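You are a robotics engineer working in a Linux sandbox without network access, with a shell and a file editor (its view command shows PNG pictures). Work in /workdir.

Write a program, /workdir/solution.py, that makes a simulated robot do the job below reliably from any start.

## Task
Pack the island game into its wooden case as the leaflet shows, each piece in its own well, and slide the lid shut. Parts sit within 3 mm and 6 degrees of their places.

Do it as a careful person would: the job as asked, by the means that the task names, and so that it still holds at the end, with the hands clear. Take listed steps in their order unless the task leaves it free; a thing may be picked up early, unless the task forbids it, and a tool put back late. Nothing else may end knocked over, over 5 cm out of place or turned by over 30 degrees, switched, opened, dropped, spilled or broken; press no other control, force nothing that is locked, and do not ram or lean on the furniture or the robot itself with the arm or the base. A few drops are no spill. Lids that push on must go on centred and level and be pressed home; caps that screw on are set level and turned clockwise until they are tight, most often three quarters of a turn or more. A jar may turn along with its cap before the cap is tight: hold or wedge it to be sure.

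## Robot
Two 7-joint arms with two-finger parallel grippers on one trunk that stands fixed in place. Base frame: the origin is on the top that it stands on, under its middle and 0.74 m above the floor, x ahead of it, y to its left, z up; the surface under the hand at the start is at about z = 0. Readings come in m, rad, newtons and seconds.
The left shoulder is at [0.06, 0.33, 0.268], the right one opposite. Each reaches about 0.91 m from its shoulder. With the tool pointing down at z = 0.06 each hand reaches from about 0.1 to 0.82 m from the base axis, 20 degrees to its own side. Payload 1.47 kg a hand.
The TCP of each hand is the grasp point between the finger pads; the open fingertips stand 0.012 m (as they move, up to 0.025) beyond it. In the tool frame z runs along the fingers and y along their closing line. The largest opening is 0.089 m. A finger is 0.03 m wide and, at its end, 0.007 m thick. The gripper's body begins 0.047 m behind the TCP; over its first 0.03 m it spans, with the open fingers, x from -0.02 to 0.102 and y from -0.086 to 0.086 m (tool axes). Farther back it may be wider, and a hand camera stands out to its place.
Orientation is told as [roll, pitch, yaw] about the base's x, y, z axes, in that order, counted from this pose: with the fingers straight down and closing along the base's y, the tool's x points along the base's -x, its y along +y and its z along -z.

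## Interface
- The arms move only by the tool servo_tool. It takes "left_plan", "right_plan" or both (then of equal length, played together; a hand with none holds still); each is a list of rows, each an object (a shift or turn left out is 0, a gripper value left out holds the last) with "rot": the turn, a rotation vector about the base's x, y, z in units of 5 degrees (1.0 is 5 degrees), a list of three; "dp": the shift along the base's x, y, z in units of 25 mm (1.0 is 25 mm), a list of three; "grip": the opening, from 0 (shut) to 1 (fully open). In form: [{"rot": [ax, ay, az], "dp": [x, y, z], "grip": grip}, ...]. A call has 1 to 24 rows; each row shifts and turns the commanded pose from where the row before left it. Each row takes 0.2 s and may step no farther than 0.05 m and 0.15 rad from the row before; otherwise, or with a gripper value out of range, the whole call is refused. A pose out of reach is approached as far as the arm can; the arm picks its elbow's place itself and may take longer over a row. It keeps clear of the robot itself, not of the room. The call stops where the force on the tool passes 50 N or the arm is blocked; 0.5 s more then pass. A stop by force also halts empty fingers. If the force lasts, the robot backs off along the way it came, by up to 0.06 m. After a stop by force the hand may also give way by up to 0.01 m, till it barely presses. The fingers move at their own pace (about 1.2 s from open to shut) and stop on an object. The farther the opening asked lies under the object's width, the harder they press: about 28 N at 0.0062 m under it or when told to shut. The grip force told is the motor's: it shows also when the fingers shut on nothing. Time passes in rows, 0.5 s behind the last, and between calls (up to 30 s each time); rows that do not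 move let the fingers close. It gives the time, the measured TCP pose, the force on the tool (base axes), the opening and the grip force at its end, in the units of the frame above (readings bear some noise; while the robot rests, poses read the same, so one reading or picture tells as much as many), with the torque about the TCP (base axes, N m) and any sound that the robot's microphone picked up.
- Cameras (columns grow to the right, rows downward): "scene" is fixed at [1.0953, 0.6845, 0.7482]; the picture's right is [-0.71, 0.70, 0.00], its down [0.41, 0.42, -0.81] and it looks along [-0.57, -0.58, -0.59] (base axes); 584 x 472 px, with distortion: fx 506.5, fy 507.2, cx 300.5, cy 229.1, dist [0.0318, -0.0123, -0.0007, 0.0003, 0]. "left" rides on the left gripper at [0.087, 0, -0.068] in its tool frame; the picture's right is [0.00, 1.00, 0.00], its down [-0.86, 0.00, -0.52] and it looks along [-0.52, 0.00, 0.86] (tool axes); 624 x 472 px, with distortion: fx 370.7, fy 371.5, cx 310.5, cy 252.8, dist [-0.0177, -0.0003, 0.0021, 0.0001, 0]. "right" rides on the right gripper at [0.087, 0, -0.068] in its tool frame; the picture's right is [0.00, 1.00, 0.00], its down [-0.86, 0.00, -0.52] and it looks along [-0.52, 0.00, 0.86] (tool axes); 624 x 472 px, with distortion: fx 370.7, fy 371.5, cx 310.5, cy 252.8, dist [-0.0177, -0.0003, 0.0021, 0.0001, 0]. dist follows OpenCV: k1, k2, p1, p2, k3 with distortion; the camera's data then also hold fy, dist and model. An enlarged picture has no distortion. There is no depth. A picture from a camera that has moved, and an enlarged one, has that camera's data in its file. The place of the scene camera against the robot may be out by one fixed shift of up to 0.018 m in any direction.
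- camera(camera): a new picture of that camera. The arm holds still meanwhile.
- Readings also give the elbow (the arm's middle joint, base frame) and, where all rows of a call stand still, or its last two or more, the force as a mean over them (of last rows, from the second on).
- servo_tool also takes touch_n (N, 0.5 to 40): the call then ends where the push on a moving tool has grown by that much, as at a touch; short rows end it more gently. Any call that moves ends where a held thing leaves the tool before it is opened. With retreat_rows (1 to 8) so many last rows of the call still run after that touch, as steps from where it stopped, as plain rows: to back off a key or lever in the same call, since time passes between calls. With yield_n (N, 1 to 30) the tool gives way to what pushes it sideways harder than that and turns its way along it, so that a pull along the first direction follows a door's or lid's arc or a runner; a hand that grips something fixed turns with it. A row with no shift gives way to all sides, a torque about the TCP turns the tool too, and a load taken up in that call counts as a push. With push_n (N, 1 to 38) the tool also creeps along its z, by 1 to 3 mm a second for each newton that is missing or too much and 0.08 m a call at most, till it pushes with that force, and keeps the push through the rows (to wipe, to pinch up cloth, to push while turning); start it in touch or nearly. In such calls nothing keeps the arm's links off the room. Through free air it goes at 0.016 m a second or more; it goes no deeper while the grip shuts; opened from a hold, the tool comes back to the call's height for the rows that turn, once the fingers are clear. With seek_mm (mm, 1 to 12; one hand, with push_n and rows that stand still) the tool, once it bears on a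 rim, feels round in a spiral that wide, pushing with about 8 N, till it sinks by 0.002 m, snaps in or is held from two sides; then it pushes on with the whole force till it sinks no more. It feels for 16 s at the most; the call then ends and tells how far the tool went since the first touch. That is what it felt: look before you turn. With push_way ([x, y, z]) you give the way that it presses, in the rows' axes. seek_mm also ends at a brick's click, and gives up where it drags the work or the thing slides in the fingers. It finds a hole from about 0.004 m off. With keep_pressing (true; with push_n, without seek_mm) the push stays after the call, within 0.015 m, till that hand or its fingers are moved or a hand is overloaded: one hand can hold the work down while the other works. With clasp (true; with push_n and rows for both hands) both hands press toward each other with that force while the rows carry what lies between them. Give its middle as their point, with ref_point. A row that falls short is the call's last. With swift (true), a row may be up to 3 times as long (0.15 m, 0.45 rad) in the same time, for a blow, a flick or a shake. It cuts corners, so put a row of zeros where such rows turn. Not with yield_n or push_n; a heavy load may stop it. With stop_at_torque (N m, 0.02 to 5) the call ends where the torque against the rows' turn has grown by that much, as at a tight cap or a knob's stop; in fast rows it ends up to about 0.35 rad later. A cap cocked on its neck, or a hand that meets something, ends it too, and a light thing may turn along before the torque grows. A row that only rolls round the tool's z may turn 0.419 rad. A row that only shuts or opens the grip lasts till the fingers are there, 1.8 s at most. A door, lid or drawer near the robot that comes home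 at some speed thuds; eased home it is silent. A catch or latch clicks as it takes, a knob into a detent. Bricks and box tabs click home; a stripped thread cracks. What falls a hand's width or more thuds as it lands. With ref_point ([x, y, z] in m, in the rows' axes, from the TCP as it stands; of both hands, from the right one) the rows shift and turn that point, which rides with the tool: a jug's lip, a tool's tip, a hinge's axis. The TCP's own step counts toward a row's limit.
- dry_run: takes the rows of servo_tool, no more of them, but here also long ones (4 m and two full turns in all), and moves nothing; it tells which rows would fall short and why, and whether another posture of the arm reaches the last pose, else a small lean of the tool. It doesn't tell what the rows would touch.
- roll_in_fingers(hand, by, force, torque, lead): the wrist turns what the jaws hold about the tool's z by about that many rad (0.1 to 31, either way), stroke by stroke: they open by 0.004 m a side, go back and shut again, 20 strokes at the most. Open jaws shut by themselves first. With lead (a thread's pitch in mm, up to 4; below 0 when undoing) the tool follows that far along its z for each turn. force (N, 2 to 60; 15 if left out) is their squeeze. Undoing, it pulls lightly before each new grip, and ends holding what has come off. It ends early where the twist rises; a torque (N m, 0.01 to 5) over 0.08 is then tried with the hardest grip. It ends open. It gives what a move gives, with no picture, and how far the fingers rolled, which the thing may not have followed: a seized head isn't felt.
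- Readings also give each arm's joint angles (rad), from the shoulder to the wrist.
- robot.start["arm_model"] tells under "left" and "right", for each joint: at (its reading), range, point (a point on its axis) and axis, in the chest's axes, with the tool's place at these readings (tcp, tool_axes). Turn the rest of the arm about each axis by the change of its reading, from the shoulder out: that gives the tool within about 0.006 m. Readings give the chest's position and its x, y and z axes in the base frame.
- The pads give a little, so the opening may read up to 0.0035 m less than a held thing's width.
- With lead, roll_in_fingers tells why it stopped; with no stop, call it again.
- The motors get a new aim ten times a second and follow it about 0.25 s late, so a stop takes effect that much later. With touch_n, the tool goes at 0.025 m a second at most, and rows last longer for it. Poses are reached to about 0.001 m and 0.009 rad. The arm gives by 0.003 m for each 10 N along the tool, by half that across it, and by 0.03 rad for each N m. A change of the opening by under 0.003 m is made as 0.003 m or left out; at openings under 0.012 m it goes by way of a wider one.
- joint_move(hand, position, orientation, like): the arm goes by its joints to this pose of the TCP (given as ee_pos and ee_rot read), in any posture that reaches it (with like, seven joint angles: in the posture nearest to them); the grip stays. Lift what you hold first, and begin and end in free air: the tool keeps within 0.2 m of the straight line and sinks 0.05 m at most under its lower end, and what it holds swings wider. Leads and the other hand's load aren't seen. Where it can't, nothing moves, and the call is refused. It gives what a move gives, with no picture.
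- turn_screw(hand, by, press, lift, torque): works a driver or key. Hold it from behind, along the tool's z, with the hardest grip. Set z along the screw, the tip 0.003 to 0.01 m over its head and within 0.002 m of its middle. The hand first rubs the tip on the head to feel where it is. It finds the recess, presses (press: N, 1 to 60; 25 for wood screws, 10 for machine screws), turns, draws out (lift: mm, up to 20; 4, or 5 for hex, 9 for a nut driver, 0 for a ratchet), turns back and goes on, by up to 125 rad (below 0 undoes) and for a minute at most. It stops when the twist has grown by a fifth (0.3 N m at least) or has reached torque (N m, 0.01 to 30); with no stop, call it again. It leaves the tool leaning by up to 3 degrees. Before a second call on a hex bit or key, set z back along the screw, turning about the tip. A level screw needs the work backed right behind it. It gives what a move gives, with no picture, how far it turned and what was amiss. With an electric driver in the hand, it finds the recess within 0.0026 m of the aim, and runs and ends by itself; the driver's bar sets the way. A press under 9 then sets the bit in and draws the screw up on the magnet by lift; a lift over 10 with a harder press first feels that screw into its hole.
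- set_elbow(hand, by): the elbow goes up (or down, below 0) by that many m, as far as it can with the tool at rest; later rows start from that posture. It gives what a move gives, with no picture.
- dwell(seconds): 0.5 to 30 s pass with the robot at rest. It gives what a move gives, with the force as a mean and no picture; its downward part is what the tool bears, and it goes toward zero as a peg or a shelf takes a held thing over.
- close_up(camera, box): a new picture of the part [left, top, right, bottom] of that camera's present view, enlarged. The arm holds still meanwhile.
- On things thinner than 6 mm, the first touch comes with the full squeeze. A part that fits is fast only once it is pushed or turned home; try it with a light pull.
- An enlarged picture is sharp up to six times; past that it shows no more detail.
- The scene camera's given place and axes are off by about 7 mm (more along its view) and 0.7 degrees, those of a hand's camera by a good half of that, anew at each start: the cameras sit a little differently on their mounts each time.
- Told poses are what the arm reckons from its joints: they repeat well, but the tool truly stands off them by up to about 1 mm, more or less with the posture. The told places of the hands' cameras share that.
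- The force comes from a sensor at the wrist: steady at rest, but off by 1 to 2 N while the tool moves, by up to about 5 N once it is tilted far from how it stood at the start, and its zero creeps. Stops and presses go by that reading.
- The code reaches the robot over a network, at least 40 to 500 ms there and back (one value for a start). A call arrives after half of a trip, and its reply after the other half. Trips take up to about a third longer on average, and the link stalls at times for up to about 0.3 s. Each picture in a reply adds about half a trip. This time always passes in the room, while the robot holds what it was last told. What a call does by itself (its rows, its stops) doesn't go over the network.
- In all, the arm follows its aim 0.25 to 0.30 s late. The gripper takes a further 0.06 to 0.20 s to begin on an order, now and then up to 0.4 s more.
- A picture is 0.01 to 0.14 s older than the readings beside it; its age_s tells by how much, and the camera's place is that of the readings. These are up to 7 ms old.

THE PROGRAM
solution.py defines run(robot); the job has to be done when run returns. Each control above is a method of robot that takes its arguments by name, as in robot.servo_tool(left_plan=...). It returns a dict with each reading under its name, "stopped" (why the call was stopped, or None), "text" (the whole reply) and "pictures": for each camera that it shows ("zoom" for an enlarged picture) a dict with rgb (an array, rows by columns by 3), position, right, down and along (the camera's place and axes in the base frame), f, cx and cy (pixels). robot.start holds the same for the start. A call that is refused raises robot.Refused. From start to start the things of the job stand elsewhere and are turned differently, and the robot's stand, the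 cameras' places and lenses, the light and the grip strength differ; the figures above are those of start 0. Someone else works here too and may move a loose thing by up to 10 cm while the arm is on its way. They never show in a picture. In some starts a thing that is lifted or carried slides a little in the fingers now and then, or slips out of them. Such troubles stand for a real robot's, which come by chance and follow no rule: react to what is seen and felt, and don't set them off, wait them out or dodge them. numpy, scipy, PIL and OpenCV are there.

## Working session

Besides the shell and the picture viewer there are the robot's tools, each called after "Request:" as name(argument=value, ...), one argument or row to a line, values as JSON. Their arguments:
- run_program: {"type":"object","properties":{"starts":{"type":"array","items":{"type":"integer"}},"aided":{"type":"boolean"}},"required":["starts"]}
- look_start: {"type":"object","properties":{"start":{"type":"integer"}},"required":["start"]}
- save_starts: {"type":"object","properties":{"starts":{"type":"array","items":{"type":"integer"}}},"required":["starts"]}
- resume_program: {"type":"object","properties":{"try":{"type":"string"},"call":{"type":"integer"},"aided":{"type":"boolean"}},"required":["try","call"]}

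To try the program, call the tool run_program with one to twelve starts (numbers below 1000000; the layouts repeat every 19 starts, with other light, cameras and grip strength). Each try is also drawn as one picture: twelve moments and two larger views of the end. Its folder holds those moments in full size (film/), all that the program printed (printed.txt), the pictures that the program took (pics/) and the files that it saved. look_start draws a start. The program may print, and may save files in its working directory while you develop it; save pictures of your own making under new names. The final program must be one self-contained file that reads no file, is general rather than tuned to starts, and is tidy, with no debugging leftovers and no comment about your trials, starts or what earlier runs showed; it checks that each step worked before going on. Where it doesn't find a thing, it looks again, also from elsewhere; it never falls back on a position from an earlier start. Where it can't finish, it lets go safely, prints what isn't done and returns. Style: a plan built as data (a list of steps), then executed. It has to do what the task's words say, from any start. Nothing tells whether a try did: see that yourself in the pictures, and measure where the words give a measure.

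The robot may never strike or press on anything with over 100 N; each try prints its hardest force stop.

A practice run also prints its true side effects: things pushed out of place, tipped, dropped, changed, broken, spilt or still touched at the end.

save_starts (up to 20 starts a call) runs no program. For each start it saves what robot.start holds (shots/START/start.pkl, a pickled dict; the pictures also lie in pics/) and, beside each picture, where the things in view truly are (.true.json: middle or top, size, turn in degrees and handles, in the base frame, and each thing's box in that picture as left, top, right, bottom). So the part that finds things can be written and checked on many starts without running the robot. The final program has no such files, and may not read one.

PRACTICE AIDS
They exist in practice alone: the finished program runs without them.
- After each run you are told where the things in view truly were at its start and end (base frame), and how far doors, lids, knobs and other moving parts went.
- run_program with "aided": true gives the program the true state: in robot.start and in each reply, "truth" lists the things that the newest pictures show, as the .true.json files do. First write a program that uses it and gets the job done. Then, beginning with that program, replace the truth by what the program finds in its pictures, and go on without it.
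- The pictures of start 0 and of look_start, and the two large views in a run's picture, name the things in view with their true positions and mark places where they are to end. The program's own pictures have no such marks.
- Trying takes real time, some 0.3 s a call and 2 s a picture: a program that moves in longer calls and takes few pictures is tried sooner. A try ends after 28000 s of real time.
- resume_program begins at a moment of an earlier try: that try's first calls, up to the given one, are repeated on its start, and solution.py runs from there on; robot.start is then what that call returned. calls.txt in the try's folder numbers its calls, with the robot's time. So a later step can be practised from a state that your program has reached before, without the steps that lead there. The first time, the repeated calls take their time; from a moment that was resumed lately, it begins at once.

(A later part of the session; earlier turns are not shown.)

```bash
cd /workdir && sed -n 1,520p solution.py
```

```text
"""Pack the island game into its case and slide the lid shut.

Things are found by fitting shape models to the pictures of the hand cameras.
PLAN, at the end of the file, lists the steps of the job.  Lengths are in
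millimetres and poses are 4x4 matrices in the base frame.
"""
import functools
import itertools
from collections import namedtuple

import cv2
import numpy as np
from scipy.ndimage import gaussian_filter1d, grey_dilation
from scipy.optimize import least_squares
from scipy.spatial.distance import cdist
from scipy.spatial.transform import Rotation

# ------------------------------------------------------------------ geometry

UP = np.array([0.0, 0.0, 1.0])


def rigid(rotation=None, position=(0, 0, 0)):
    pose = np.eye(4)
    if rotation is not None:
        pose[:3, :3] = rotation
    pose[:3, 3] = position
    return pose


def shift(x=0.0, y=0.0, z=0.0):
    return rigid(None, (x, y, z))


def turn(axis, degrees):
    return rigid(Rotation.from_euler(axis, degrees, degrees=True).as_matrix())


def inverse(pose):
    return rigid(pose[:3, :3].T, -pose[:3, :3].T @ pose[:3, 3])


def apply(pose, points):
    return np.asarray(points, float) @ pose[:3, :3].T + pose[:3, 3]


def nudge(pose, twist):
    """The pose shifted by twist[:3] and turned about its origin by twist[3:]."""
    return rigid(Rotation.from_rotvec(twist[3:]).as_matrix() @ pose[:3, :3], pose[:3, 3] + twist[:3])


def twist_to(pose, goal):
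    """The twist that nudges pose to goal."""
    spin = Rotation.from_matrix(goal[:3, :3] @ pose[:3, :3].T).as_rotvec()
    return np.r_[goal[:3, 3] - pose[:3, 3], spin]


def apart(pose, other):
    """Distance, and angle in degrees, between two poses."""
    twist = twist_to(pose, other)
    return np.linalg.norm(twist[:3]), np.degrees(np.linalg.norm(twist[3:]))


def near(pose, other, distance, degrees):
    gap, angle = apart(pose, other)
    return gap <= distance and angle <= degrees


def heading(pose):
    return np.degrees(np.arctan2(pose[1, 0], pose[0, 0]))


def lean(pose):
    return np.degrees(np.arccos(np.clip(pose[2, 2], -1, 1)))


def footprint(pose):
    return shift(*pose[:2, 3]) @ turn("z", heading(pose))


def wrap(degrees, period=360):
    return (degrees + period / 2) % period - period / 2


def unit(vectors):
    return vectors / np.maximum(np.linalg.norm(vectors, axis=-1, keepdims=True), 1e-9)


def grid(*axes):
    return np.array(list(itertools.product(*axes)), float)


class Block:
    """A box from low to high in the frame of pose: something that hides or is in the way."""

    def __init__(self, low, high, pose=None):
        self.low, self.high = np.array(low, float), np.array(high, float)
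        self.pose = np.eye(4) if pose is None else pose

    def at(self, pose):
        return Block(self.low, self.high, pose @ self.pose)

    def corners(self):
        return apply(self.pose, grid(*zip(self.low, self.high)))

    def frame(self, spacing=12.0):
        """Points along the edges of the box."""
        ticks = [np.linspace(a, b, int((b - a) / spacing) + 2) for a, b in zip(self.low, self.high)]
        points = grid(*ticks)
        return apply(self.pose, points[((points == self.low) | (points == self.high)).sum(1) >= 2])

    def distance(self, points):
        """Signed distance of points from the box."""
        local = apply(inverse(self.pose), points)
        out = np.maximum(self.low - local, local - self.high)
        return np.linalg.norm(np.maximum(out, 0), axis=-1) + np.minimum(out.max(-1), 0)

    def holds(self, points):
        return self.distance(points) < 0

    def hides(self, points, eye):
        back = inverse(self.pose)
        local = apply(back, points)
        ray = apply(back, eye) - local + 1e-9
        a, b = (self.low - local) / ray, (self.high - local) / ray
        return np.minimum(np.maximum(a, b).min(-1), 1) > np.maximum(np.minimum(a, b).max(-1), 0)


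# -------------------------------------------------------------------- shapes

# Each paint runs from its palest to its deepest look in (log R/G, log G/B),
# followed by the range of its brightness.
PAINTS = {
    "red": ((0.50, 0.08), (1.50, 0.25), 30, 300),
    "blue": ((-0.15, -0.25), (-0.60, -0.70), 25, 300),
    "green": ((-0.26, 0.30), (-0.75, 0.75), 25, 300),
    "yellow": ((0.02, 0.60), (0.36, 1.50), 50, 300),
    "teal": ((-0.32, 0.00), (-1.20, 0.06), 25, 300),
    "orange": ((0.46, 0.58), (0.80, 1.15), 70, 300),
    "gold": ((0.17, 0.66), (0.50, 1.45), 40, 300),
    "pink": ((0.20, 0.00), (0.60, 0.08), 70, 300),
    "white": ((0.00, 0.00), (0.10, 0.18), 80, 300),
    "chalk": ((0.02, 0.04), (0.28, 0.30), 70, 300),
    "cream": ((0.01, 0.03), (0.20, 0.36), 70, 300),
    "grey": ((-0.03, -0.03), (0.07, 0.08), 0, 135),
    "dark": ((-0.02, -0.02), (0.20, 0.24), 0, 150),
    "walnut": ((0.30, 0.22), (0.62, 0.66), 20, 230),
    "pine": ((0.08, 0.26), (0.26, 0.50), 80, 300),
    "sky": ((-0.25, -0.10), (-0.62, -0.20), 50, 300),
    "beam": ((-0.08, 0.03), (-0.18, 0.12), 90, 300),
    "grass": ((-0.16, 0.38), (-0.30, 0.65), 60, 300),
    "print": ((0.00, 0.00), (0.35, 0.45), 0, 170),
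}


def oblong(length, width, x=0.0, y=0.0):
    return np.array([[-1, -1], [1, -1], [1, 1], [-1, 1]]) * [length / 2, width / 2] + [x, y]


def oval(rx, ry=None, x=0.0, y=0.0, sides=24):
    angle = np.arange(sides) * 2 * np.pi / sides
    return np.c_[x + rx * np.cos(angle), y + (ry or rx) * np.sin(angle)]


def level(outline, z):
    return np.c_[outline, np.full(len(outline), z)]


def inside(outline, points):
    """Which points lie within the polygon."""
    a, b = outline[:, None], np.roll(outline, -1, 0)[:, None]
    x, y = points[:, 0], points[:, 1]
    crossing = a[..., 0] + (y - a[..., 1]) * (b[..., 0] - a[..., 0]) / (b[..., 1] - a[..., 1] + 1e-12)
    return (((a[..., 1] > y) != (b[..., 1] > y)) & (x < crossing)).sum(0) % 2 == 1


def area_vector(corners):
    return np.cross(corners, np.roll(corners, -1, 0)).sum(0) / 2


class Shape:
    """The look of a thing, as spots on its faces and marks along their borders.

    A mark has its face to the left of its direction.  It shows as an outline
    where the face beyond it is turned away, else only if the border is sharp.
    """

    SPOT = np.dtype([("at", float, 3), ("normal", float, 3), ("area", float), ("paint", "U8")])
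    MARK = np.dtype([("at", float, 3), ("along", float, 3), ("normal", float, 3), ("beyond", float, 3),
                     ("sharp", bool), ("round", float), ("paint", "U8")])

    def __init__(self, size, key, pitch):
        self.size, self.key, self.pitch = np.array(size, float), key, pitch
        self.spots, self.marks = np.zeros(0, self.SPOT), np.zeros(0, self.MARK)
        self.screens = []
        self.solids = [Block(-self.size / 2, self.size / 2)]
        self.floors = []
        self.round = False
        self.proof = 0.6                # the merit above which a fit shows that it is there
        self.print = None               # the paint that tells its doubles apart
        self.twins = [np.eye(4)]        # turns that change nothing
        self.doubles = [np.eye(4)]      # turns that change only the print
        self.attitudes = [np.eye(4)]    # the ways it can lie, upright first
        self.pinches = []

    def border(self, a, b, normal, beyond, paint, sharp=False, rounding=0.0):
        count = max(1, int(np.linalg.norm(b - a) / self.pitch * 1.6))
        marks = [(a + (b - a) * (i + 0.75) / (count + 0.5), unit(b - a), normal, beyond, sharp, rounding, paint)
                 for i in range(count)]
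        self.marks = np.r_[self.marks, np.array(marks, self.MARK)]

    def cover(self, corners, paint, weight=1.0):
        """Spread spots over a flat face, in place of any that were there."""
        area = area_vector(corners)
        normal, first = unit(area), unit(corners[1] - corners[0])
        frame = rigid(np.c_[first, np.cross(normal, first), normal], corners.mean(0))
        outline = apply(inverse(frame), corners)[:, :2]
        old = apply(inverse(frame), self.spots["at"])
        self.spots = self.spots[~(inside(outline, old) & (abs(old[:, 2]) < 0.01))]
        counts = np.maximum(1, np.round(np.ptp(outline, axis=0) / self.pitch)).astype(int)
        points = outline.min(0) + np.ptp(outline, axis=0) * grid(*[(np.arange(n) + 0.5) / n for n in counts])
        points = apply(frame, level(points[inside(outline, points)], 0))
        if paint:
            spots = [(p, normal, weight * np.linalg.norm(area) / len(points), paint) for p in points]
            self.spots = np.r_[self.spots, np.array(spots, self.SPOT)]

    def loft(self, rings, paints, frame=np.eye(4), rounding=0.0):
        """Add a solid through (outline, z) rings, with a paint for each band between them."""
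        rings = [apply(frame, level(outline, z)) for outline, z in rings]
        faces = [(rings[0][::-1], paints[0]), (rings[-1], paints[-1])]
        for low, high, paint in zip(rings, rings[1:], paints):
            faces += [(np.array([low[i - 1], low[i], high[i], high[i - 1]]), paint) for i in range(len(low))]
        sides = {}
        for corners, paint in faces:
            self.cover(corners, paint)
            for a, b in zip(corners, np.roll(corners, -1, 0)):
                sides[tuple(a), tuple(b)] = unit(area_vector(corners)), paint
        for (a, b), (normal, paint) in sides.items():
            beyond, other = sides[b, a]
            sharp = other != paint or normal @ beyond < 0.75
            self.border(np.array(a), np.array(b), normal, beyond, paint, sharp, rounding)
        return self

    def decal(self, outline, paint, frame, weight=1.0, edged=True):
        """Add a print; its outline runs anticlockwise in the xy plane of frame."""
        corners = apply(frame, level(np.array(outline, float), 0))
        self.cover(corners, paint, weight)
        if edged:
            for a, b in zip(corners, np.roll(corners, -1, 0)):
                self.border(a, b, frame[:3, 2], -frame[:3, 2], paint)

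    def pinch(self, frame, width, x, z):
        """Note that fingers closing along the y of frame find this width over these ranges of its x and z."""
        self.pinches.append((frame, width, grid(np.linspace(*x, 15), [0], np.linspace(*z, 15))))

    def bottom(self, pose):
        return apply(pose, self.marks["at"])[:, 2].min()

    def hides(self, points, eye):
        hidden = np.zeros(len(points), bool)
        for screen in self.screens:
            hidden |= screen.hides(points, eye)
        return hidden


# The case's frame lies under its middle, with x towards the end that takes the lid.
CASE_SIZE = (240, 170, 64)
INSERT_TOP, LEDGE = 20.0, 53.0
INSERT = Block((-112, -77, 0), (112, 77, INSERT_TOP))
Well = namedtuple("Well", "x y floor outline paint")
WELLS = {
    "red box": Well(-78, 46, 6, oblong(33.2, 43.2), "red"),
    "blue box": Well(-26, 46, 6, oblong(33.2, 43.2), "blue"),
    "green box": Well(26, 46, 6, oblong(33.2, 43.2), "green"),
    "yellow box": Well(78, 46, 6, oblong(33.2, 43.2), "yellow"),
    "teal deck": Well(-66, -6, 5, oblong(69.2, 19.2), "teal"),
    "orange deck": Well(-66, -46, 5, oblong(69.2, 19.2), "orange"),
    "sand timer": Well(24, -5, 10, oblong(76.2, 28.9), "white"),
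    "lighthouse": Well(89, -3, 8, oval(10.5), "white"),
    "coin pot": Well(86, -47, 8, oval(15.6), "white"),
    "first die": Well(0, -49, 12, oblong(21.2, 21.2), "white"),
    "second die": Well(40, -49, 12, oblong(21.2, 21.2), "white"),
}


def seat_in_case(name):
    well = WELLS[name]
    return shift(well.x, well.y, well.floor + 0.8 + SHAPES[name].size[2] / 2)


def over_a_well(points):
    return np.any([inside(well.outline + [well.x, well.y], points) for well in WELLS.values()], axis=0)


def in_insert(points):
    return INSERT.holds(points) & ~over_a_well(points)


class CaseShape(Shape):
    """The case, with the named pieces in their wells."""

    def __init__(self, packed=()):
        super().__init__(CASE_SIZE, "grey", 9.0)
        self.solids = [Block((-120, -85, 0), (120, -77, 64)), Block((-120, 77, 0), (120, 85, 64)),
                       Block((-120, -85, 0), (-112, 85, 64)), Block((112, -85, 0), (120, 85, LEDGE))]
        self.floors = [INSERT]
        self.screens = [Block(wall.low + 0.6, wall.high - 0.6) for wall in self.solids]
        pieces = [SHAPES[name].solids[0].at(seat_in_case(name)) for name in packed]
        self.solids += pieces
        self.screens += pieces
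        self.decal(oblong(224, 154), "grey", shift(z=INSERT_TOP))
        for outline in (oblong(240, 8, 0, 81), oblong(240, 8, 0, -81), oblong(8, 154, -116, 0)):
            self.cover(level(outline, 64), "walnut")
        half = [(-112, 77), (110, 77), (110, 81), (120, 81), (120, 85), (-120, 85)]
        rim = level(half + [(x, -y) for x, y in half[::-1]], 64)
        ledge, foot = level(oblong(8, 154, 116), LEDGE), level(oblong(240, 170), 0)
        for a, b in [*zip(rim, np.roll(rim, -1, 0)), ledge[[1, 2]], ledge[[3, 0]]]:
            self.border(a, b, UP, np.cross(unit(b - a), UP), "walnut", True, 0.6)
        for a, b in zip(foot, np.roll(foot, -1, 0)):
            self.border(a, b, np.cross(unit(b - a), UP), -UP, "walnut", True, 0.6)
        for well in WELLS.values():
            mouth = level(well.outline + [well.x, well.y], INSERT_TOP)
            drop = UP * (well.floor + 0.2 - INSERT_TOP)
            self.cover(mouth, None)
            self.cover(mouth + drop, well.paint, 3.0)
            for a, b in zip(mouth, np.roll(mouth, -1, 0)):
                inward = np.cross(UP, unit(b - a))
                self.border(a, b, UP, inward, well.paint)
                self.border(a + drop, b + drop, UP, -inward, well.paint)

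    def hides(self, points, eye):
        rise = (INSERT_TOP - points[:, 2:]) / (eye[2] - points[:, 2:])
        crossing = points + (eye - points) * rise
        sunk = points[:, 2] < INSERT_TOP - 1
        sunk[sunk] = ~over_a_well(crossing[sunk])
        return sunk | super().hides(points, eye)


def cuboid(size, paint, pitch, rounding):
    outline = oblong(*size[:2])
    shape = Shape(size, paint, pitch)
    shape.doubles += [turn(axis, 180) for axis in "zxy"]
    shape.attitudes += [turn("x", 90), turn("y", 90), turn("x", 180), turn("x", -90), turn("y", -90)]
    for frame in (np.eye(4), turn("z", 90), turn("x", 90)):
        x, y, z = abs(apply(frame, size)).round() / 2
        shape.pinch(frame, 2 * y, (rounding - x, x - rounding), (rounding - z, z - rounding))
    return shape.loft([(outline, -size[2] / 2), (outline, size[2] / 2)], [paint], rounding=rounding)


def box_shape(paint):
    shape = cuboid((32, 42, 36), paint, 4.0, 2.0)
    shape.print = "white"
    half = [(2.5, -14.5), (10.4, -14.5), (5.9, -1.4), (11.7, 3.4), (2.9, 6.4), (4.3, 9.1), (4.0, 12.1), (2.3, 14.1)]
    shape.decal([(0, -9.2)] + half + [(0, 14.7)] + [(-x, y) for x, y in half[::-1]], "white", shift(z=18), 2.0)
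    return shape


def deck_shape(paint):
    shape = cuboid((68, 18, 44), paint, 4.5, 1.7)
    shape.print = "cream"
    shape.twins.append(turn("z", 180))
    for side in (0, 180):
        face = turn("z", side) @ turn("x", 90) @ shift(z=9)
        shape.decal(oblong(68, 12, 0, -16), "cream", face, edged=False)
    shape.marks["paint"][(shape.marks["at"][:, 2] < -10) & (abs(shape.marks["normal"][:, 1]) > 0.9)] = "cream"
    return shape


def die_shape():
    shape = cuboid((20, 20, 20), "white", 3.0, 1.6)
    shape.key, shape.print = "pip", "dark"
    shape.proof = 0.68                  # its empty well is a white square too
    shape.doubles = [turn("z", yaw) @ attitude for attitude in shape.attitudes for yaw in range(0, 360, 90)]
    two, four = [(-1, 1), (1, -1)], [(-1, 1), (1, -1), (-1, -1), (1, 1)]
    faces = [(turn("y", -90), [(0, 0)]), (turn("x", 180), two), (turn("x", 90), two + [(0, 0)]),
             (turn("x", -90), four), (np.eye(4), four + [(0, 0)]), (turn("y", 90), four + [(0, -1), (0, 1)])]
    for frame, pips in faces:
        for x, y in pips:
            shape.decal(oval(1.9, None, 5 * x, 5 * y, 6), "dark", frame @ shift(z=10), 5.0)
    return shape


def timer_shape():
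    shape = Shape((75, 27.7, 24), "pink", 3.5)
    shape.twins = [turn("z", yaw) @ turn("x", roll) for yaw in (0, 180) for roll in range(0, 360, 60)]
    shape.attitudes.append(turn("y", 90))
    shape.pinch(turn("z", 90), 75, (-10, 10), (-10, 10))
    shape.pinch(turn("x", 90), 24, (30, 37), (-6, 6))
    shape.pinch(np.eye(4), 22, (-14, 14), (0, 0))
    for side in (0, 180):
        frame = turn("z", side) @ turn("y", 90) @ turn("z", 90)
        cap = oval(13.86, sides=6)
        shape.loft([(cap, 29.4), (cap, 37.5)], ["walnut"], frame, 1.6)
        bulb = [(oval(r, sides=16), z) for r, z in ((1.5, 0.1), (8, 12.3), (8.5, 22), (8, 29.3))]
        shape.loft(bulb, ["pink"] * 3, frame)
        shape.screens += [Block((-6.5, -11.5, 31), (6.5, 11.5, 37), frame @ turn("z", a)) for a in (0, 60, 120)]
        shape.screens.append(Block((-5, -5, 13), (5, 5, 30), frame))
    shape.marks = shape.marks[abs(shape.marks["at"][:, 0]) > 1]
    return shape


def turned_shape(width, height, profile, paints, pitch):
    """A round thing through (radius, height) rings."""
    shape = Shape((width, width, height), paints[-1], pitch)
    shape.round, shape.twins = True, [turn("z", yaw) for yaw in range(0, 360, 15)]
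    shape.attitudes.append(turn("y", 90))
    return shape.loft([(oval(radius), z - height / 2) for radius, z in profile], paints)


def lighthouse_shape():
    profile = [(9.7, 0), (9.6, 13.8), (8.6, 22.9), (7.8, 32.5), (8.9, 32.8), (0.6, 41.25)]
    shape = turned_shape(20, 41, profile, ["chalk", "red", "chalk", "red", "red"], 3.5)
    shape.pinch(np.eye(4), 19.5, (0, 0), (-19, 12))
    shape.marks = shape.marks[~np.isin(shape.marks["at"][:, 2] + 20.5, (32.5, 41.25))]
    shape.screens = [Block((-6, -6, 12.2), (6, 6, 12.4), turn("z", yaw)) for yaw in (0, 30, 60)]
    return shape


def pot_shape():
    shape = turned_shape(30, 33, [(14.6, 0), (15, 31.4), (14.1, 32.5)], ["gold", "gold"], 4.0)
    shape.pinch(np.eye(4), 30, (0, 0), (-15, 15))
    shape.pinch(turn("x", 90), 33, (-10, 10), (-10, 10))
    shape.print = "dark"
    shape.doubles.append(turn("x", 180))
    seam = [((x, y, 7.3), (x / 15, y / 15, 0), 3.0, "dark") for x, y in oval(15)]
    shape.spots = np.r_[shape.spots, np.array(seam, Shape.SPOT)]
    return shape


# The lid's frame lies under its middle, with x towards the handle.
LID_THICKNESS, LID_NOSE = 4.0, shift(-115.5)
LID_HANDLE = Block((101.5, -60, LID_THICKNESS), (115.5, 60, 21))


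def lid_shape():
    shape = Shape((231, 161, 21), "sky", 9.0)
    shape.solids = [Block((-115.5, -80.5, 0), (115.5, 80.5, LID_THICKNESS)), LID_HANDLE]
    shape.screens = [Block(LID_HANDLE.low + 1, LID_HANDLE.high - 1)]
    top = shift(z=LID_THICKNESS)
    shape.decal(oblong(230.2, 159.4), "pine", top, 0.3)
    shape.decal(oblong(189, 99.2, -7.0, 15.9), "sky", top)
    shape.decal([(-86.8, 58.2), (-86.8, 23.8), (28, 41.7)], "beam", top)
    shape.decal(oval(40.2, 18, 32.7, -6.6), "cream", top)
    shape.decal(oval(32.3, 14, 32.7, -0.1), "grass", top, 2.0)
    marks = shape.marks
    shape.marks = marks[~((marks["paint"] == "cream") & (marks["at"][:, 1] > 3))]
    bar = oblong(*(LID_HANDLE.high - LID_HANDLE.low)[:2], (LID_HANDLE.low[0] + LID_HANDLE.high[0]) / 2)
    return shape.loft([(bar, LID_THICKNESS), (bar, LID_HANDLE.high[2])], ["walnut"], rounding=1.5)


# The leaflet's frame lies under the middle of its card, which faces -y.
LEAFLET_STAND = Block((-215, -75, -10), (215, 150, 300))


def leaflet_shape():
    shape = Shape((416, 150, 266), "white", 22.0)
    card = shift(y=-73, z=9) @ turn("x", 60)
    shape.solids = [Block((-210, -8, -4), (210, 297, 0), card)]
    shape.decal(oblong(416, 297, 0, 148.5), "white", card)
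    drawing = np.array([(-45, -21), (30.5, -37), (45, 4), (45, 19.5), (-31, 36.5), (-45, -10.5)])
    for middle in ((-148.5, 187), (-49, 187), (150, 187), (-148.5, 56.5), (50.5, 69)):
        shape.decal(drawing + middle, "print", card)
    shape.decal(oblong(90, 63.5, 150, 63), "print", card)
    for middle in ((57, 188), (-49, 55)):
        shape.decal(oblong(76, 54, *middle), "print", card, edged=False)
    return shape


def tray_shape(bars=()):
    shape = Shape((290, 290, 17), "pine", 12.0)
    shape.solids = [Block((135, -145, 0), (145, 145, 17), turn("z", a)) for a in (0, 90, 180, 270)]
    shape.solids += [Block((-106, y - 6, 0), (25, y + 6, 17)) for y in bars]
    shape.floors = [Block((-145, -145, 0), (145, 145, 5))]
    return shape


SHAPES = {
    **{paint + " box": box_shape(paint) for paint in ("red", "blue", "green", "yellow")},
    **{paint + " deck": deck_shape(paint) for paint in ("teal", "orange")},
    **dict.fromkeys(("first die", "second die"), die_shape()),
    "left tray": tray_shape(bars=(-75, 86)), "right tray": tray_shape(),
    "sand timer": timer_shape(), "lighthouse": lighthouse_shape(), "coin pot": pot_shape(),
    "case": CaseShape(), "lid": lid_shape(), "leaflet": leaflet_shape(),
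}


def finger_reach(gap):
    """How far the fingertips stand beyond the TCP; the fingers swing on 55 mm links."""
    return np.sqrt(55.0 ** 2 - (gap / 2 - 9.0) ** 2) - 30.0


def finger_blocks(gap):
    """The fingers and their links in the tool's frame."""
    tip, half = finger_reach(gap), gap / 2
    return [Block((-width, half + inner, tip - top), (width, half + outer, tip - bottom), turn("z", side))
            for side in (0, 180)
            for width, inner, outer, bottom, top in ((16.8, 0.5, 7.5, -0.8, 41), (9, 5, 14, 7, 41),
                                                     (16, 3, 18, 39, 58), (16, 3, 48, 50, 90))]


@functools.lru_cache(maxsize=64)
def hand_points(gap):
    """Points on the fingers, the gripper's body, its camera and the wrist, in the tool's frame."""
    tip, half = finger_reach(gap), gap / 2
    finger = np.r_[grid(np.linspace(-16, 16, 7), (half, half + 7), tip - np.arange(0, 41, 5)),
                   grid((-9, 0, 9), [half + 13.3], tip - np.arange(7.5, 41, 4)),
                   grid((-15, 0, 15), [half + 16.5], tip - np.array([43, 47, 51])),
                   grid((-15, 15), [half / 2 + 40], [tip / 2 - 49]),
                   grid((-8, 8), [half / 2 + 52], [tip / 2 - 52]),
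                   grid((-8, 8), [half / 2 + 64], (-47, -61, -72))]
    body = [(side * (15.5 - 0.16 * z), y, z) for side, y, z in grid((-1, 1), range(-51, 52, 17), range(-47, -160, -12))]
    plug = grid((-58, -44), range(-40, 41, 20), (-82, -95, -108, -121))
    camera = [(x, y, z) for y in (-15, 0, 15)
              for x, z in ((114, -86), (108, -73), (100, -62), (87, -69), (74, -78), (64, -98), (49, -108))]
    return np.r_[finger, finger * [1, -1, 1], body, grid([0], range(-51, 52, 17), [-47]), plug, camera,
                 level(oval(55, sides=12), -170), level(oval(55, sides=12), -200)]


# -------------------------------------------------------------------- vision
```

```bash
cd /workdir && sed -n 520,1000p solution.py
```

```text
Fit = namedtuple("Fit", "pose edges paint seen matches")
WORKSPACE = Block((200, -750, -10), (720, 750, 300))


def merit(fit):
    return (2 * fit.edges + fit.paint) / 3 * min(1.0, 0.6 + fit.seen)


def is_sure(fit):
    return merit(fit) > 0.5 and fit.edges > 0.48


def freedom(x=0.0, y=0.0, z=0.0, roll=0.0, pitch=0.0, yaw=0.0, frame=np.eye(4)):
    """The twists by which a guessed pose may be off, given along the axes of frame (mm, degrees)."""
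    spread = np.r_[x, y, z, np.radians([roll, pitch, yaw])]
    return (np.kron(np.eye(2), frame[:3, :3]) * spread)[:, spread > 0]


def tones(rgb):
    """Two colour ratios that shading leaves nearly alone, and the brightness."""
    log = np.log(np.maximum(rgb, 0) + 6)
    return log[..., 0] - log[..., 1], log[..., 1] - log[..., 2], rgb.max(-1)


def likeness(paint, a, b, value):
    """How much, from 0 to 1, these tones look like the paint."""
    (a0, b0), (a1, b1), darkest, brightest = PAINTS[paint]
    share = np.clip(((a - a0) * (a1 - a0) + (b - b0) * (b1 - b0)) / ((a1 - a0) ** 2 + (b1 - b0) ** 2), 0, 1)
    ideal_a, ideal_b = a0 + share * (a1 - a0), b0 + share * (b1 - b0)
    off = np.hypot(a - ideal_a, b - ideal_b) / (0.055 + 0.1 * np.hypot(ideal_a, ideal_b))
    return np.clip(1.7 - off, 0, 1) * np.clip(np.minimum(value - darkest, brightest - value) / 30 + 0.5, 0, 1)


class View:
    """One picture, free of distortion, with its camera and whatever blocks the sight."""

    def __init__(self, picture, mount=np.eye(4), blocks=(), gains=1.0):
        self.focal = np.array([picture["f"], picture.get("fy", picture["f"])])
        self.centre = np.array([picture["cx"], picture["cy"]]) - 0.5
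        self.size = np.array(picture["rgb"].shape[1::-1])
        unclipped = 1 - (picture["rgb"] / 255) ** 6
        rgb = (picture["rgb"] * (1 + (gains - 1) * unclipped)).astype(np.float32)
        if picture.get("dist") is not None:
            lens = np.array([[self.focal[0], 0, self.centre[0]], [0, self.focal[1], self.centre[1]], [0, 0, 1]])
            maps = cv2.initUndistortRectifyMap(lens, np.array(picture["dist"], float), None, lens,
                                               tuple(map(int, self.size)), cv2.CV_32FC1)
            rgb = cv2.remap(rgb, *maps, cv2.INTER_CUBIC, borderMode=cv2.BORDER_REPLICATE)
        self.rgb = cv2.GaussianBlur(rgb, (0, 0), 0.7)
        axes = Rotation.from_matrix(np.c_[picture["right"], picture["down"], picture["along"]]).as_matrix()
        self.told = rigid(axes, 1000 * np.array(picture["position"]))
        self.pose = self.told @ mount
        self.blocks = list(blocks)
        self.maps = {}

    @property
    def eye(self):
        return self.pose[:3, 3]

    def project(self, points, pose=None):
        local = apply(inverse(self.pose if pose is None else pose), points)
        return self.centre + self.focal * local[..., :2] / np.maximum(local[..., 2:], 1.0)

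    def cast(self, pixels, z):
        """Where the rays through these pixels come down to height z."""
        rays = level((pixels - self.centre) / self.focal, 1.0) @ self.pose[:3, :3].T
        return self.eye + rays * ((z - self.eye[2]) / np.minimum(rays[:, 2], -1e-3))[:, None]

    def sees(self, points, blocks=(), margin=4):
        pixels = self.project(points)
        seen = ((pixels >= margin) & (pixels < self.size - margin - 1)).all(-1)
        for block in [*self.blocks, *blocks]:
            seen[seen] = ~block.hides(points[seen], self.eye)
        return seen

    def sample(self, pixels):
        pixels = pixels.astype(np.float32)
        return cv2.remap(self.rgb, pixels[..., 0], pixels[..., 1], cv2.INTER_LINEAR, borderMode=cv2.BORDER_REPLICATE)

    def balance(self, case):
        """The gains that would take the colour cast out of this view, going by the grey insert of the case."""
        spots, _ = facing_spots(self, SHAPES["case"], case)
        points = apply(case, spots["at"][spots["paint"] == "grey"])
        a, b, _ = tones(np.median(self.sample(self.project(points[self.sees(points)])[None])[0], axis=0))
        return np.exp([0.015 - a, 0.0, b - 0.035])

    def map(self, paint):
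        """The likeness of each pixel to the paint; dark goes by what is around it, and a pip is dark on white."""
        if paint in ("dark", "pip") and paint not in self.maps:
            width = int(8 * self.focal[0] / min(self.eye[2], 250)) | 1
            closed = cv2.morphologyEx(self.rgb, cv2.MORPH_CLOSE, np.ones((width, width), np.uint8))
            self.maps["dark"] = np.clip(6.3 - 7 * self.rgb.max(-1) / np.maximum(closed.max(-1), 1), 0, 1)
            self.maps["pip"] = self.maps["dark"] * likeness("white", *tones(closed))
        elif paint not in self.maps:
            self.maps[paint] = likeness(paint, *tones(self.rgb))
        return self.maps[paint]

    def lookup(self, paints, pixels):
        """The likeness of the pixels (..., n, 2) to their n paints."""
        columns, rows = np.moveaxis(np.clip(np.rint(pixels), 0, self.size - 1).astype(int), -1, 0)
        found = np.zeros(rows.shape)
        for paint in np.unique(paints):
            chosen = paints == paint
            found[..., chosen] = self.map(paint)[rows[..., chosen], columns[..., chosen]]
        return found


def facing_spots(view, shape, pose):
    """The spots that the shape turns to the camera, and the areas that they show it.

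    Orange that faces the light from above does not count, since it then looks like wood.
    """
    eye = apply(inverse(pose), view.eye)
    slant = (unit(eye - shape.spots["at"]) * shape.spots["normal"]).sum(1)
    glaring = (shape.spots["paint"] == "orange") & (shape.spots["normal"] @ pose[2, :3] > 0.8)
    chosen = (slant > 0.1) & ~shape.hides(shape.spots["at"], eye)
    return shape.spots[chosen], (shape.spots["area"] * slant * ~glaring)[chosen]


class Contour:
    """The marks of a posed shape that a view shows, and the picture across each of them."""

    def __init__(self, view, shape, pose, blocks):
        eye = apply(inverse(pose), view.eye)
        marks = shape.marks
        sight = unit(eye - marks["at"])
        own, beyond = (sight * marks["normal"]).sum(1), (sight * marks["beyond"]).sum(1)
        shown = (own > 0) & ((beyond <= 0) | (marks["sharp"] & (own >= beyond)))
        marks, sight, outline = marks[shown], sight[shown], beyond[shown] <= 0
        ridge = marks["normal"] + marks["beyond"]
        graze = unit(np.cross(marks["along"], sight))
        bulge = np.where(outline[:, None], graze, unit(ridge))
        core = ridge / np.maximum(1 + (marks["normal"] * marks["beyond"]).sum(1), 0.1)[:, None]
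        local = marks["at"] + marks["round"][:, None] * (bulge - core)
        open_to_view = ~shape.hides(local, eye)
        chosen = open_to_view & view.sees(apply(pose, local), blocks)
        self.view, self.possible = view, open_to_view.sum()
        self.local, self.paints, self.outline = local[chosen], marks["paint"][chosen], outline[chosen]
        self.weight = np.where(self.outline, 1.0, 0.4)
        points = apply(pose, self.local)
        self.pixels = view.project(points)
        along = unit(view.project(apply(pose, self.local + 0.1 * marks["along"][chosen])) - self.pixels)
        self.along, self.outward = along, np.c_[-along[:, 1], along[:, 0]]
        slope = np.stack([((view.project(points + 0.1 * axis) - self.pixels) * self.outward).sum(1) / 0.1
                          for axis in np.eye(3)], 1)
        self.jacobian = np.c_[slope, np.cross(points - pose[:3, 3], slope)]

    def edges(self, reach, step):
        """Offsets across the marks, how much each is like the expected edge, and the contrast there."""
        offsets = np.arange(-reach - 4, reach + 4 + step / 2, step)
        across = self.pixels[:, None] + offsets[:, None] * self.outward[:, None]
        rgb = sum(self.view.sample(across + k * self.along[:, None]) for k in (-1.5, 0, 1.5)) / 3
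        slope = gaussian_filter1d(rgb, 0.7 / step, axis=1, order=1, mode="nearest") / step
        shade = unit(rgb + 6)
        hue_slope = slope - shade * (slope * shade).sum(-1, keepdims=True)
        contrast = np.sqrt((slope ** 2).sum(-1) + 6 * (hue_slope ** 2).sum(-1))
        strength = contrast / (np.linalg.norm(rgb, axis=-1) + 60)
        like = np.zeros(contrast.shape)
        for paint in np.unique(self.paints):
            like[self.paints == paint] = likeness(paint, *tones(rgb[self.paints == paint]))
        side = int(round(2 / step))
        within, without = np.roll(like, side, 1), np.roll(like, -side, 1) * self.outline[:, None]
        worth = strength ** 2 / (strength ** 2 + 0.02 ** 2) * (0.5 + 0.5 * within) * (1 - 0.4 * without)
        peak = (contrast >= np.roll(contrast, 1, 1)) & (contrast > np.roll(contrast, -1, 1))
        return offsets, worth * (peak & (abs(offsets) <= reach)), contrast

    def nearest_edges(self, reach):
        """For each mark the offset of its best edge, to a fraction of a pixel, and that edge's worth."""
        offsets, worth, contrast = self.edges(reach, 0.5)
        best = np.clip((worth * np.exp(-0.5 * (offsets / reach) ** 2)).argmax(1), 1, len(offsets) - 2)
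        rows = np.arange(len(best))
        before, here, after = (contrast[rows, best + k] for k in (-1, 0, 1))
        part = 0.25 * (after - before) / np.maximum(2 * here - before - after, 1e-6)
        return offsets[best] + np.clip(part, -0.5, 0.5), worth[rows, best]


def contours_of(views, shape, pose, blocks):
    contours = [Contour(view, shape, pose, blocks) for view in views]
    return [contour for contour in contours if len(contour.pixels) >= 8]


def sweep(contours, basis, spent, spread):
    """The change of pose, in units of basis, that lays the most marks onto edges."""
    random = np.random.default_rng(0)
    jacobian = np.vstack([contour.jacobian for contour in contours]) @ basis
    weight = np.concatenate([contour.weight for contour in contours])
    scale = np.linalg.norm(jacobian, axis=1).mean()
    reach = int(np.clip(2.5 * spread * scale, 4, 70))
    worth = np.vstack([contour.edges(reach, 1.0)[1] for contour in contours])
    best, scatter = np.zeros(len(spent)), np.eye(len(spent)) * spread
    for _ in range(7):
        width = max(1.5, 0.7 * np.linalg.norm(jacobian @ scatter, axis=1).mean())
        tent = -abs(np.arange(-int(width) - 1, int(width) + 2))[None] / (width + 1)
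        field = grey_dilation(worth, structure=tent, mode="constant")
        trials = np.r_[[best], best + random.normal(size=(400, len(best))) @ scatter.T]
        columns = np.clip(np.rint(trials @ jacobian.T).astype(int) + reach + 4, 0, worth.shape[1] - 1)
        score = field[np.arange(len(weight)), columns] @ weight / weight.sum()
        elite = trials[np.argsort(0.004 * ((trials + spent) ** 2).sum(1) - score)[:30]]
        best = elite[0]
        scatter = np.linalg.cholesky((elite - best).T @ (elite - best) / 30 + 1e-6 * np.eye(len(best)))
    return best


def refine(views, shape, pose, basis, blocks=(), spreads=(1.0, 0.3)):
    """Fit a shape to the views, starting at pose and moving it within the freedom given by basis."""
    spent = np.zeros(basis.shape[1])
    for spread, reach in [(spread, None) for spread in spreads] + [(None, 3), (None, 2), (None, 2)]:
        contours = contours_of(views, shape, pose, blocks)
        if not contours:
            return Fit(pose, 0.0, 0.0, 0.0, [])
        if spread:
            change = sweep(contours, basis, spent, spread)
        else:
            found = [contour.nearest_edges(reach) for contour in contours]
            offset, worth = map(np.concatenate, zip(*found))
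            jacobian = np.vstack([contour.jacobian for contour in contours]) @ basis
            weight = np.concatenate([contour.weight for contour in contours])
            change = np.zeros(len(spent))
            for _ in range(5):
                trust = weight * worth / (1 + ((offset - jacobian @ change) / (0.25 * reach)) ** 2)
                change = np.linalg.solve(jacobian.T * trust @ jacobian + np.eye(len(spent)),
                                         jacobian.T @ (trust * offset) - spent)
        pose, spent = nudge(pose, basis @ change), spent + change
    leeway = np.concatenate([0.35 * np.linalg.norm(contour.jacobian[:, :3], axis=1) for contour in contours]).clip(0.8)
    met = np.minimum(2 * worth, 1) * np.clip(2 - abs(offset - jacobian @ change) / leeway, 0, 1)
    matches = [(contour.view, contour.local, contour.pixels + o[:, None] * contour.outward, contour.outward,
                m * contour.weight) for contour, (o, m) in zip(contours, found)]
    seen = max(len(contour.pixels) / contour.possible for contour in contours)
    return Fit(pose, met @ weight / weight.sum(), paint_match(views, shape, pose, blocks), seen, matches)


def paint_match(views, shape, pose, blocks=()):
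    """The share of the shape's visible surface that has the right colour in the views."""
    right, total = 0.0, 1e-9
    for view in views:
        spots, areas = facing_spots(view, shape, pose)
        points = apply(pose, spots["at"])
        areas = areas * view.sees(points, blocks)
        right += areas @ view.lookup(spots["paint"], view.project(points))
        total += areas.sum()
    return right / total


def by_print(views, shape, pose, blocks, doubles):
    """The pose, turned by the one of the doubles that puts the shape's print where the views show it."""
    def score(candidate):
        total = 0.0
        for view in views:
            spots, areas = facing_spots(view, shape, candidate)
            points = apply(candidate, spots["at"])
            rgb = view.sample(view.project(points)[None])[0]
            ink = -rgb.max(-1) if shape.print == "dark" else rgb.min(-1)
            seen, printed = view.sees(points, blocks), spots["paint"] == shape.print
            ground = (spots["normal"] @ spots["normal"].T > 0.95) & seen & ~printed
            contrast = 3 * (ink * ground.sum(1) - ground @ ink) / (ground @ rgb.max(-1)).clip(1)
            total += (areas * (seen & printed & ground.any(1))) @ (contrast.clip(0, 1) - 0.3)
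        return total

    return max((pose @ double for double in doubles), key=score)


def key_density(view, shape, span):
    """How much more of the shape's key colour there is within span of each pixel than farther around."""
    key = view.map(shape.key)
    return cv2.blur(key, (int(span) | 1,) * 2) - cv2.blur(key, (int(4 * span) | 1,) * 2)


def key_pixels(view, shape, distance):
    """Pixels at which the middle of the shape might be, going by its key colour."""
    span = np.median(shape.size) * view.focal[0] / distance
    density, step = key_density(view, shape, span), max(1, int(span / (16 if shape.key == "pip" else 11)))
    rows, columns = np.nonzero(density[::step, ::step] > {"pip": 0.03, "pink": 0.08}.get(shape.key, 0.17))
    return np.c_[columns, rows] * float(step)


def surround(shape, rotation, sight):
    """Points just outside the outline that the turned shape shows along the line of sight."""
    across = unit(np.cross(sight, [0.3, 1, 0]))
    ways = oval(1, sides=12) @ [across, unit(np.cross(sight, across))]
    points = shape.marks["at"] @ rotation.T
    return points[(points @ ways.T).argmax(0)] + 4 * ways


def colour_score(view, shape, rotation, places, blocks=()):
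    """How well the colours in the view agree with the turned shape at each of these neighbouring places."""
    middle = rigid(rotation, places.mean(0))
    spots, areas = facing_spots(view, shape, middle)
    if blocks:
        areas = areas * view.sees(apply(middle, spots["at"]), blocks)
    pixels = view.project(places[:, None] + spots["at"] @ rotation.T)
    framed = ((pixels >= 0) & (pixels < view.size)).all(-1)
    halo = view.project(places[:, None] + surround(shape, rotation, middle[:3, 3] - view.eye))
    spill = view.lookup(np.full(halo.shape[1], shape.key), halo).mean(1, keepdims=True)
    gain = (view.lookup(spots["paint"], pixels) - 0.3 - 0.7 * spill) * framed
    return gain @ areas / np.sqrt(areas.sum() + 1)


def propose(view, shape, places, attitude, yaws, count):
    """The few poses, at these places and turns, whose colours agree best with the view."""
    scored = []
    cells = np.floor(places[:, :2] / (2 * shape.size.max()))
    for cell in np.unique(cells, axis=0):
        group = places[(cells == cell).all(1)]
        for yaw in yaws:
            rotation = (turn("z", yaw) @ attitude)[:3, :3]
            score = colour_score(view, shape, rotation, group)
            scored += [(score[i], rigid(rotation, group[i])) for i in best_apart(score, group, shape.size.min())]
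    chosen = []
    for score, pose in sorted(scored, key=lambda entry: -entry[0]):
        if score > 0 and not any(near(pose, other, np.median(shape.size) / 2, 40) for _, other in chosen):
            chosen.append((score, pose))
            if len(chosen) == count:
                break
    return chosen


def best_apart(score, places, distance):
    """The index of the best score, and of the best one well away from it."""
    first = score.argmax()
    far = np.linalg.norm(places - places[first], axis=1) > distance
    return {first, np.where(far, score, -np.inf).argmax() if far.any() else first}


def detect(view, shape, attitudes, height, allowed, blocks, slack):
    """Fits of the shape at any allowed place, best first; height(pose) tells how high a pose would rest."""
    pixels = key_pixels(view, shape, 1.1 * view.eye[2])
    pixels = pixels[view.sees(view.cast(pixels, 8), blocks, 0)]
    proposals = []
    for attitude in attitudes:
        places = view.cast(pixels, height(attitude))
        proposals += propose(view, shape, places[allowed(places)], attitude, range(0, 360, 10), 6)
    fits = []
    for _, pose in sorted(proposals, key=lambda entry: -entry[0])[:4 + 2 * len(attitudes)]:
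        pose[:3, 3] = view.cast(view.project(pose[None, :3, 3]), height(pose))[0]
        reach = np.sqrt(shape.size.max()) / 2
        fits.append(refine([view], shape, pose, freedom(reach, reach, slack, yaw=20 / reach), blocks))
    return sorted(fits, key=merit, reverse=True)


def tumble(views, shape, middle, blocks):
    """Fits of a piece that lies near middle, turned in any way."""
    places = middle * [1, 1, 0] + grid(range(-36, 37, 3), range(-36, 37, 3), range(8, 84, 3))
    support = 0.0
    for view in views:
        density = key_density(view, shape, np.median(shape.size) * view.focal[0] / np.linalg.norm(view.eye - middle))
        columns, rows = np.clip(view.project(places), 0, view.size - 1).astype(int).T
        support += np.sqrt(density[rows, columns].clip(0))
    places = places[np.argsort(-support)[:150]]
    starts = [start for rotation in Rotation.random(400, random_state=0).as_matrix()
              for score in [sum(colour_score(view, shape, rotation, places, blocks) for view in views)]
              for start in [(score.max(), rigid(rotation, places[score.argmax()]))]]
    starts.sort(key=lambda start: -start[0])
    basis = freedom(3, 3, 3, 12, 12, 12)
    return [refine(views, shape, pose, basis, blocks, (1.0, 0.6, 0.3)) for _, pose in starts[:24]]


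def find_tray(view, middle, blocks):
    """The pose of a square tray near middle, by the straight edges of its rim, and how clear they are."""
    cell, half = 2.0, 150
    ticks = np.arange(-half, half + 1) * cell
    plane = np.stack([*np.meshgrid(ticks, ticks, indexing="ij"), np.full((len(ticks),) * 2, 15.0)], -1)
    points = plane + [middle[0], middle[1], 0]
    grey = np.log(view.sample(view.project(points)).sum(-1) + 30)
    valid = cv2.erode(view.sees(points, blocks).astype(np.float32), np.ones((5, 5), np.uint8))
    rim, best = int(round(142 / cell)), (-1.0, None)
    for yaw in np.arange(-45, 45, 1.0):
        warp = cv2.getRotationMatrix2D((half, half), -yaw, 1.0)
        turned, mask = (cv2.warpAffine(image, warp, image.shape) for image in (grey, valid))
        mask = cv2.erode(mask, np.ones((5, 5), np.uint8))
        score = 0
        for axis in (0, 1):
            run = (2 * rim - 10, 1) if axis == 0 else (1, 2 * rim - 10)
            ridge = np.clip(-gaussian_filter1d(turned, 1.2, axis=axis, order=2) / 0.02, -1, 1) * mask
            line = np.sqrt(np.maximum(cv2.blur(ridge, run), 0) + 0.05)
            score = score + np.roll(line, rim, axis) + np.roll(line, -rim, axis)
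        score = score[rim:-rim, rim:-rim] / 4
        i, j = np.unravel_index(score.argmax(), score.shape)
        if score[i, j] > best[0]:
            best = score[i, j], shift(*middle[:2]) @ turn("z", yaw) @ shift(ticks[i + rim], ticks[j + rim])
    return best[1], best[0]


def solve_mount(matches, pose):
    """How a hand camera truly sits, from edges of the case (standing on the table) in several views.

    Returns the correction to the camera's told pose, the case's pose and the worst view's misfit in pixels.
    """
    def unpack(x):
        return nudge(np.eye(4), x[:6] * [4, 4, 8, 0.007, 0.007, 0.007]), shift(x[6], x[7]) @ turn("z", x[8])

    def misfits(x):
        mount, case = unpack(x)
        return [((view.project(apply(case, local), view.told @ mount) - pixels) * outward).sum(1)[worth > 0.4]
                for view, local, pixels, outward, worth in matches]

    x = np.r_[np.zeros(6), pose[:2, 3], heading(pose)]
    for scale in (5.0, 0.4):
        x = least_squares(lambda x: np.concatenate([*misfits(x), x[:6]]), x, loss="soft_l1", f_scale=scale).x
    return *unpack(x), max(np.median(abs(misfit)) for misfit in misfits(x))


# ---------------------------------------------------------------- kinematics

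DOWN = turn("y", 180)
CAMERA_SLANT = 31.2
CAMERA = shift(87, 0, -68) @ turn("y", -CAMERA_SLANT) @ turn("z", 90)

# The arm, stretched upwards from its shoulder, as capsules: joint that carries it, ends, radius.
LINKS = [
    (1, (0, 0, 0), (0, 84, 0), 55), (1, (0, 84, 0), (0, 80, 115), 58), (1, (0, 80, 115), (0, 0, 125), 52),
    (2, (0, 0, 125), (5, 10, 210), 50), (2, (5, 10, 210), (52, 55, 293), 52), (3, (52, 0, 293), (-25, 0, 386), 55),
    (4, (-25, 0, 386), (-25, 0, 520), 50), (4, (-25, 0, 520), (-25, -40, 636), 58),
    (5, (-25, 0, 636), (-101, 0, 636), 55), (6, (-101, 0, 636), (-101, 0, 790), 55),
]


class Arm:
    """Where an arm's tool and links are for given joint angles, and the reverse."""

    def __init__(self, start, name):
        model = start["arm_model"][name]
        chest = rigid(np.array(start["chest axes"]).T, 1000 * np.array(start["chest position"]))
        self.reading, self.limits = np.array(model["at"]), np.array(model["range"])
        self.limits[3, 0], self.limits[4], self.limits[5, 0] = 0.55, (-2.4, 2.4), 0.1       # no straight joints
        self.points = apply(chest, 1000 * np.array(model["point"]))
        self.axes = unit(np.array(model["axis"]) @ chest[:3, :3].T)
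        self.tool = chest @ rigid(np.array(model["tool_axes"]).T, 1000 * np.array(model["tcp"]))
        self.shoulder, self.sense = self.points[0], np.sign(self.axes[0, 2])
        self.cross = np.cross(np.eye(3), self.axes[:, None])
        upright = self.frames(np.zeros(7))
        balls = [(joint, apply(inverse(upright[joint]), self.shoulder + centre), radius)
                 for joint, a, b, radius in LINKS for centre in np.linspace(a, b, 5)]
        self.carriers, self.centres, self.radii = map(np.array, zip(*balls))

    def frames(self, joints):
        angles = (joints - self.reading)[:, None, None]
        frames = np.tile(np.eye(4), (7, 1, 1))
        frames[:, :3, :3] += np.sin(angles) * self.cross + (1 - np.cos(angles)) * (self.cross @ self.cross)
        frames[:, :3, 3] = self.points - np.einsum("nij,nj->ni", frames[:, :3, :3], self.points)
        return np.array(list(itertools.accumulate(frames, np.matmul)))

    def layout(self, joints):
        """The tool's pose and the centres of the balls that make up the links."""
        frames = self.frames(joints)
        carriers = frames[self.carriers]
        return frames[6] @ self.tool, np.einsum("nij,nj->ni", carriers[:, :3, :3], self.centres) + carriers[:, :3, 3]

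    def solve(self, pose, swivel=0.0, margin=0.08):
        """Joint angles for the pose with the upper arm rolled by swivel, or None if they lack that margin."""
        x, y, z = apply(pose, (0, 0, -246)) - self.shoulder
        if np.linalg.norm((x, y, z)) > 730:
            return None
        azimuth, yaw = self.sense * np.arctan2(y, x), self.sense * np.arctan2(-pose[0, 1], pose[1, 1])
        joints = np.array([azimuth - swivel, 0.3, swivel, 1.9, 0, 1.0, azimuth - yaw - np.pi])
        free = [0, 1, 3, 4, 5, 6]
        for _ in range(25):
            frames = self.frames(joints)
            tool = frames[6] @ self.tool
            error = twist_to(tool, pose) * [1, 1, 1, 300, 300, 300]
            if np.linalg.norm(error) < 0.5:
                joints[6] = wrap(joints[6], 2 * np.pi)
                return joints if ((joints - self.limits.T) * [[1], [-1]]).min() > margin else None
            axes = np.einsum("nij,nj->ni", frames[:, :3, :3], self.axes)
            points = np.einsum("nij,nj->ni", frames[:, :3, :3], self.points) + frames[:, :3, 3]
            jacobian = np.c_[np.cross(axes, tool[:3, 3] - points), 300 * axes][free]
            change = np.linalg.solve(jacobian @ jacobian.T + 40 * np.eye(6), jacobian @ error)
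            joints[free] += change * min(1, 0.5 / abs(change).max())
        return None


# --------------------------------------------------------------------- hands

OPEN = 89.0


class Trouble(Exception):
    """Something went wrong that another attempt may put right."""


class Hand:
    """One arm with its gripper and camera; readings is shared and always holds the robot's last reply."""
```

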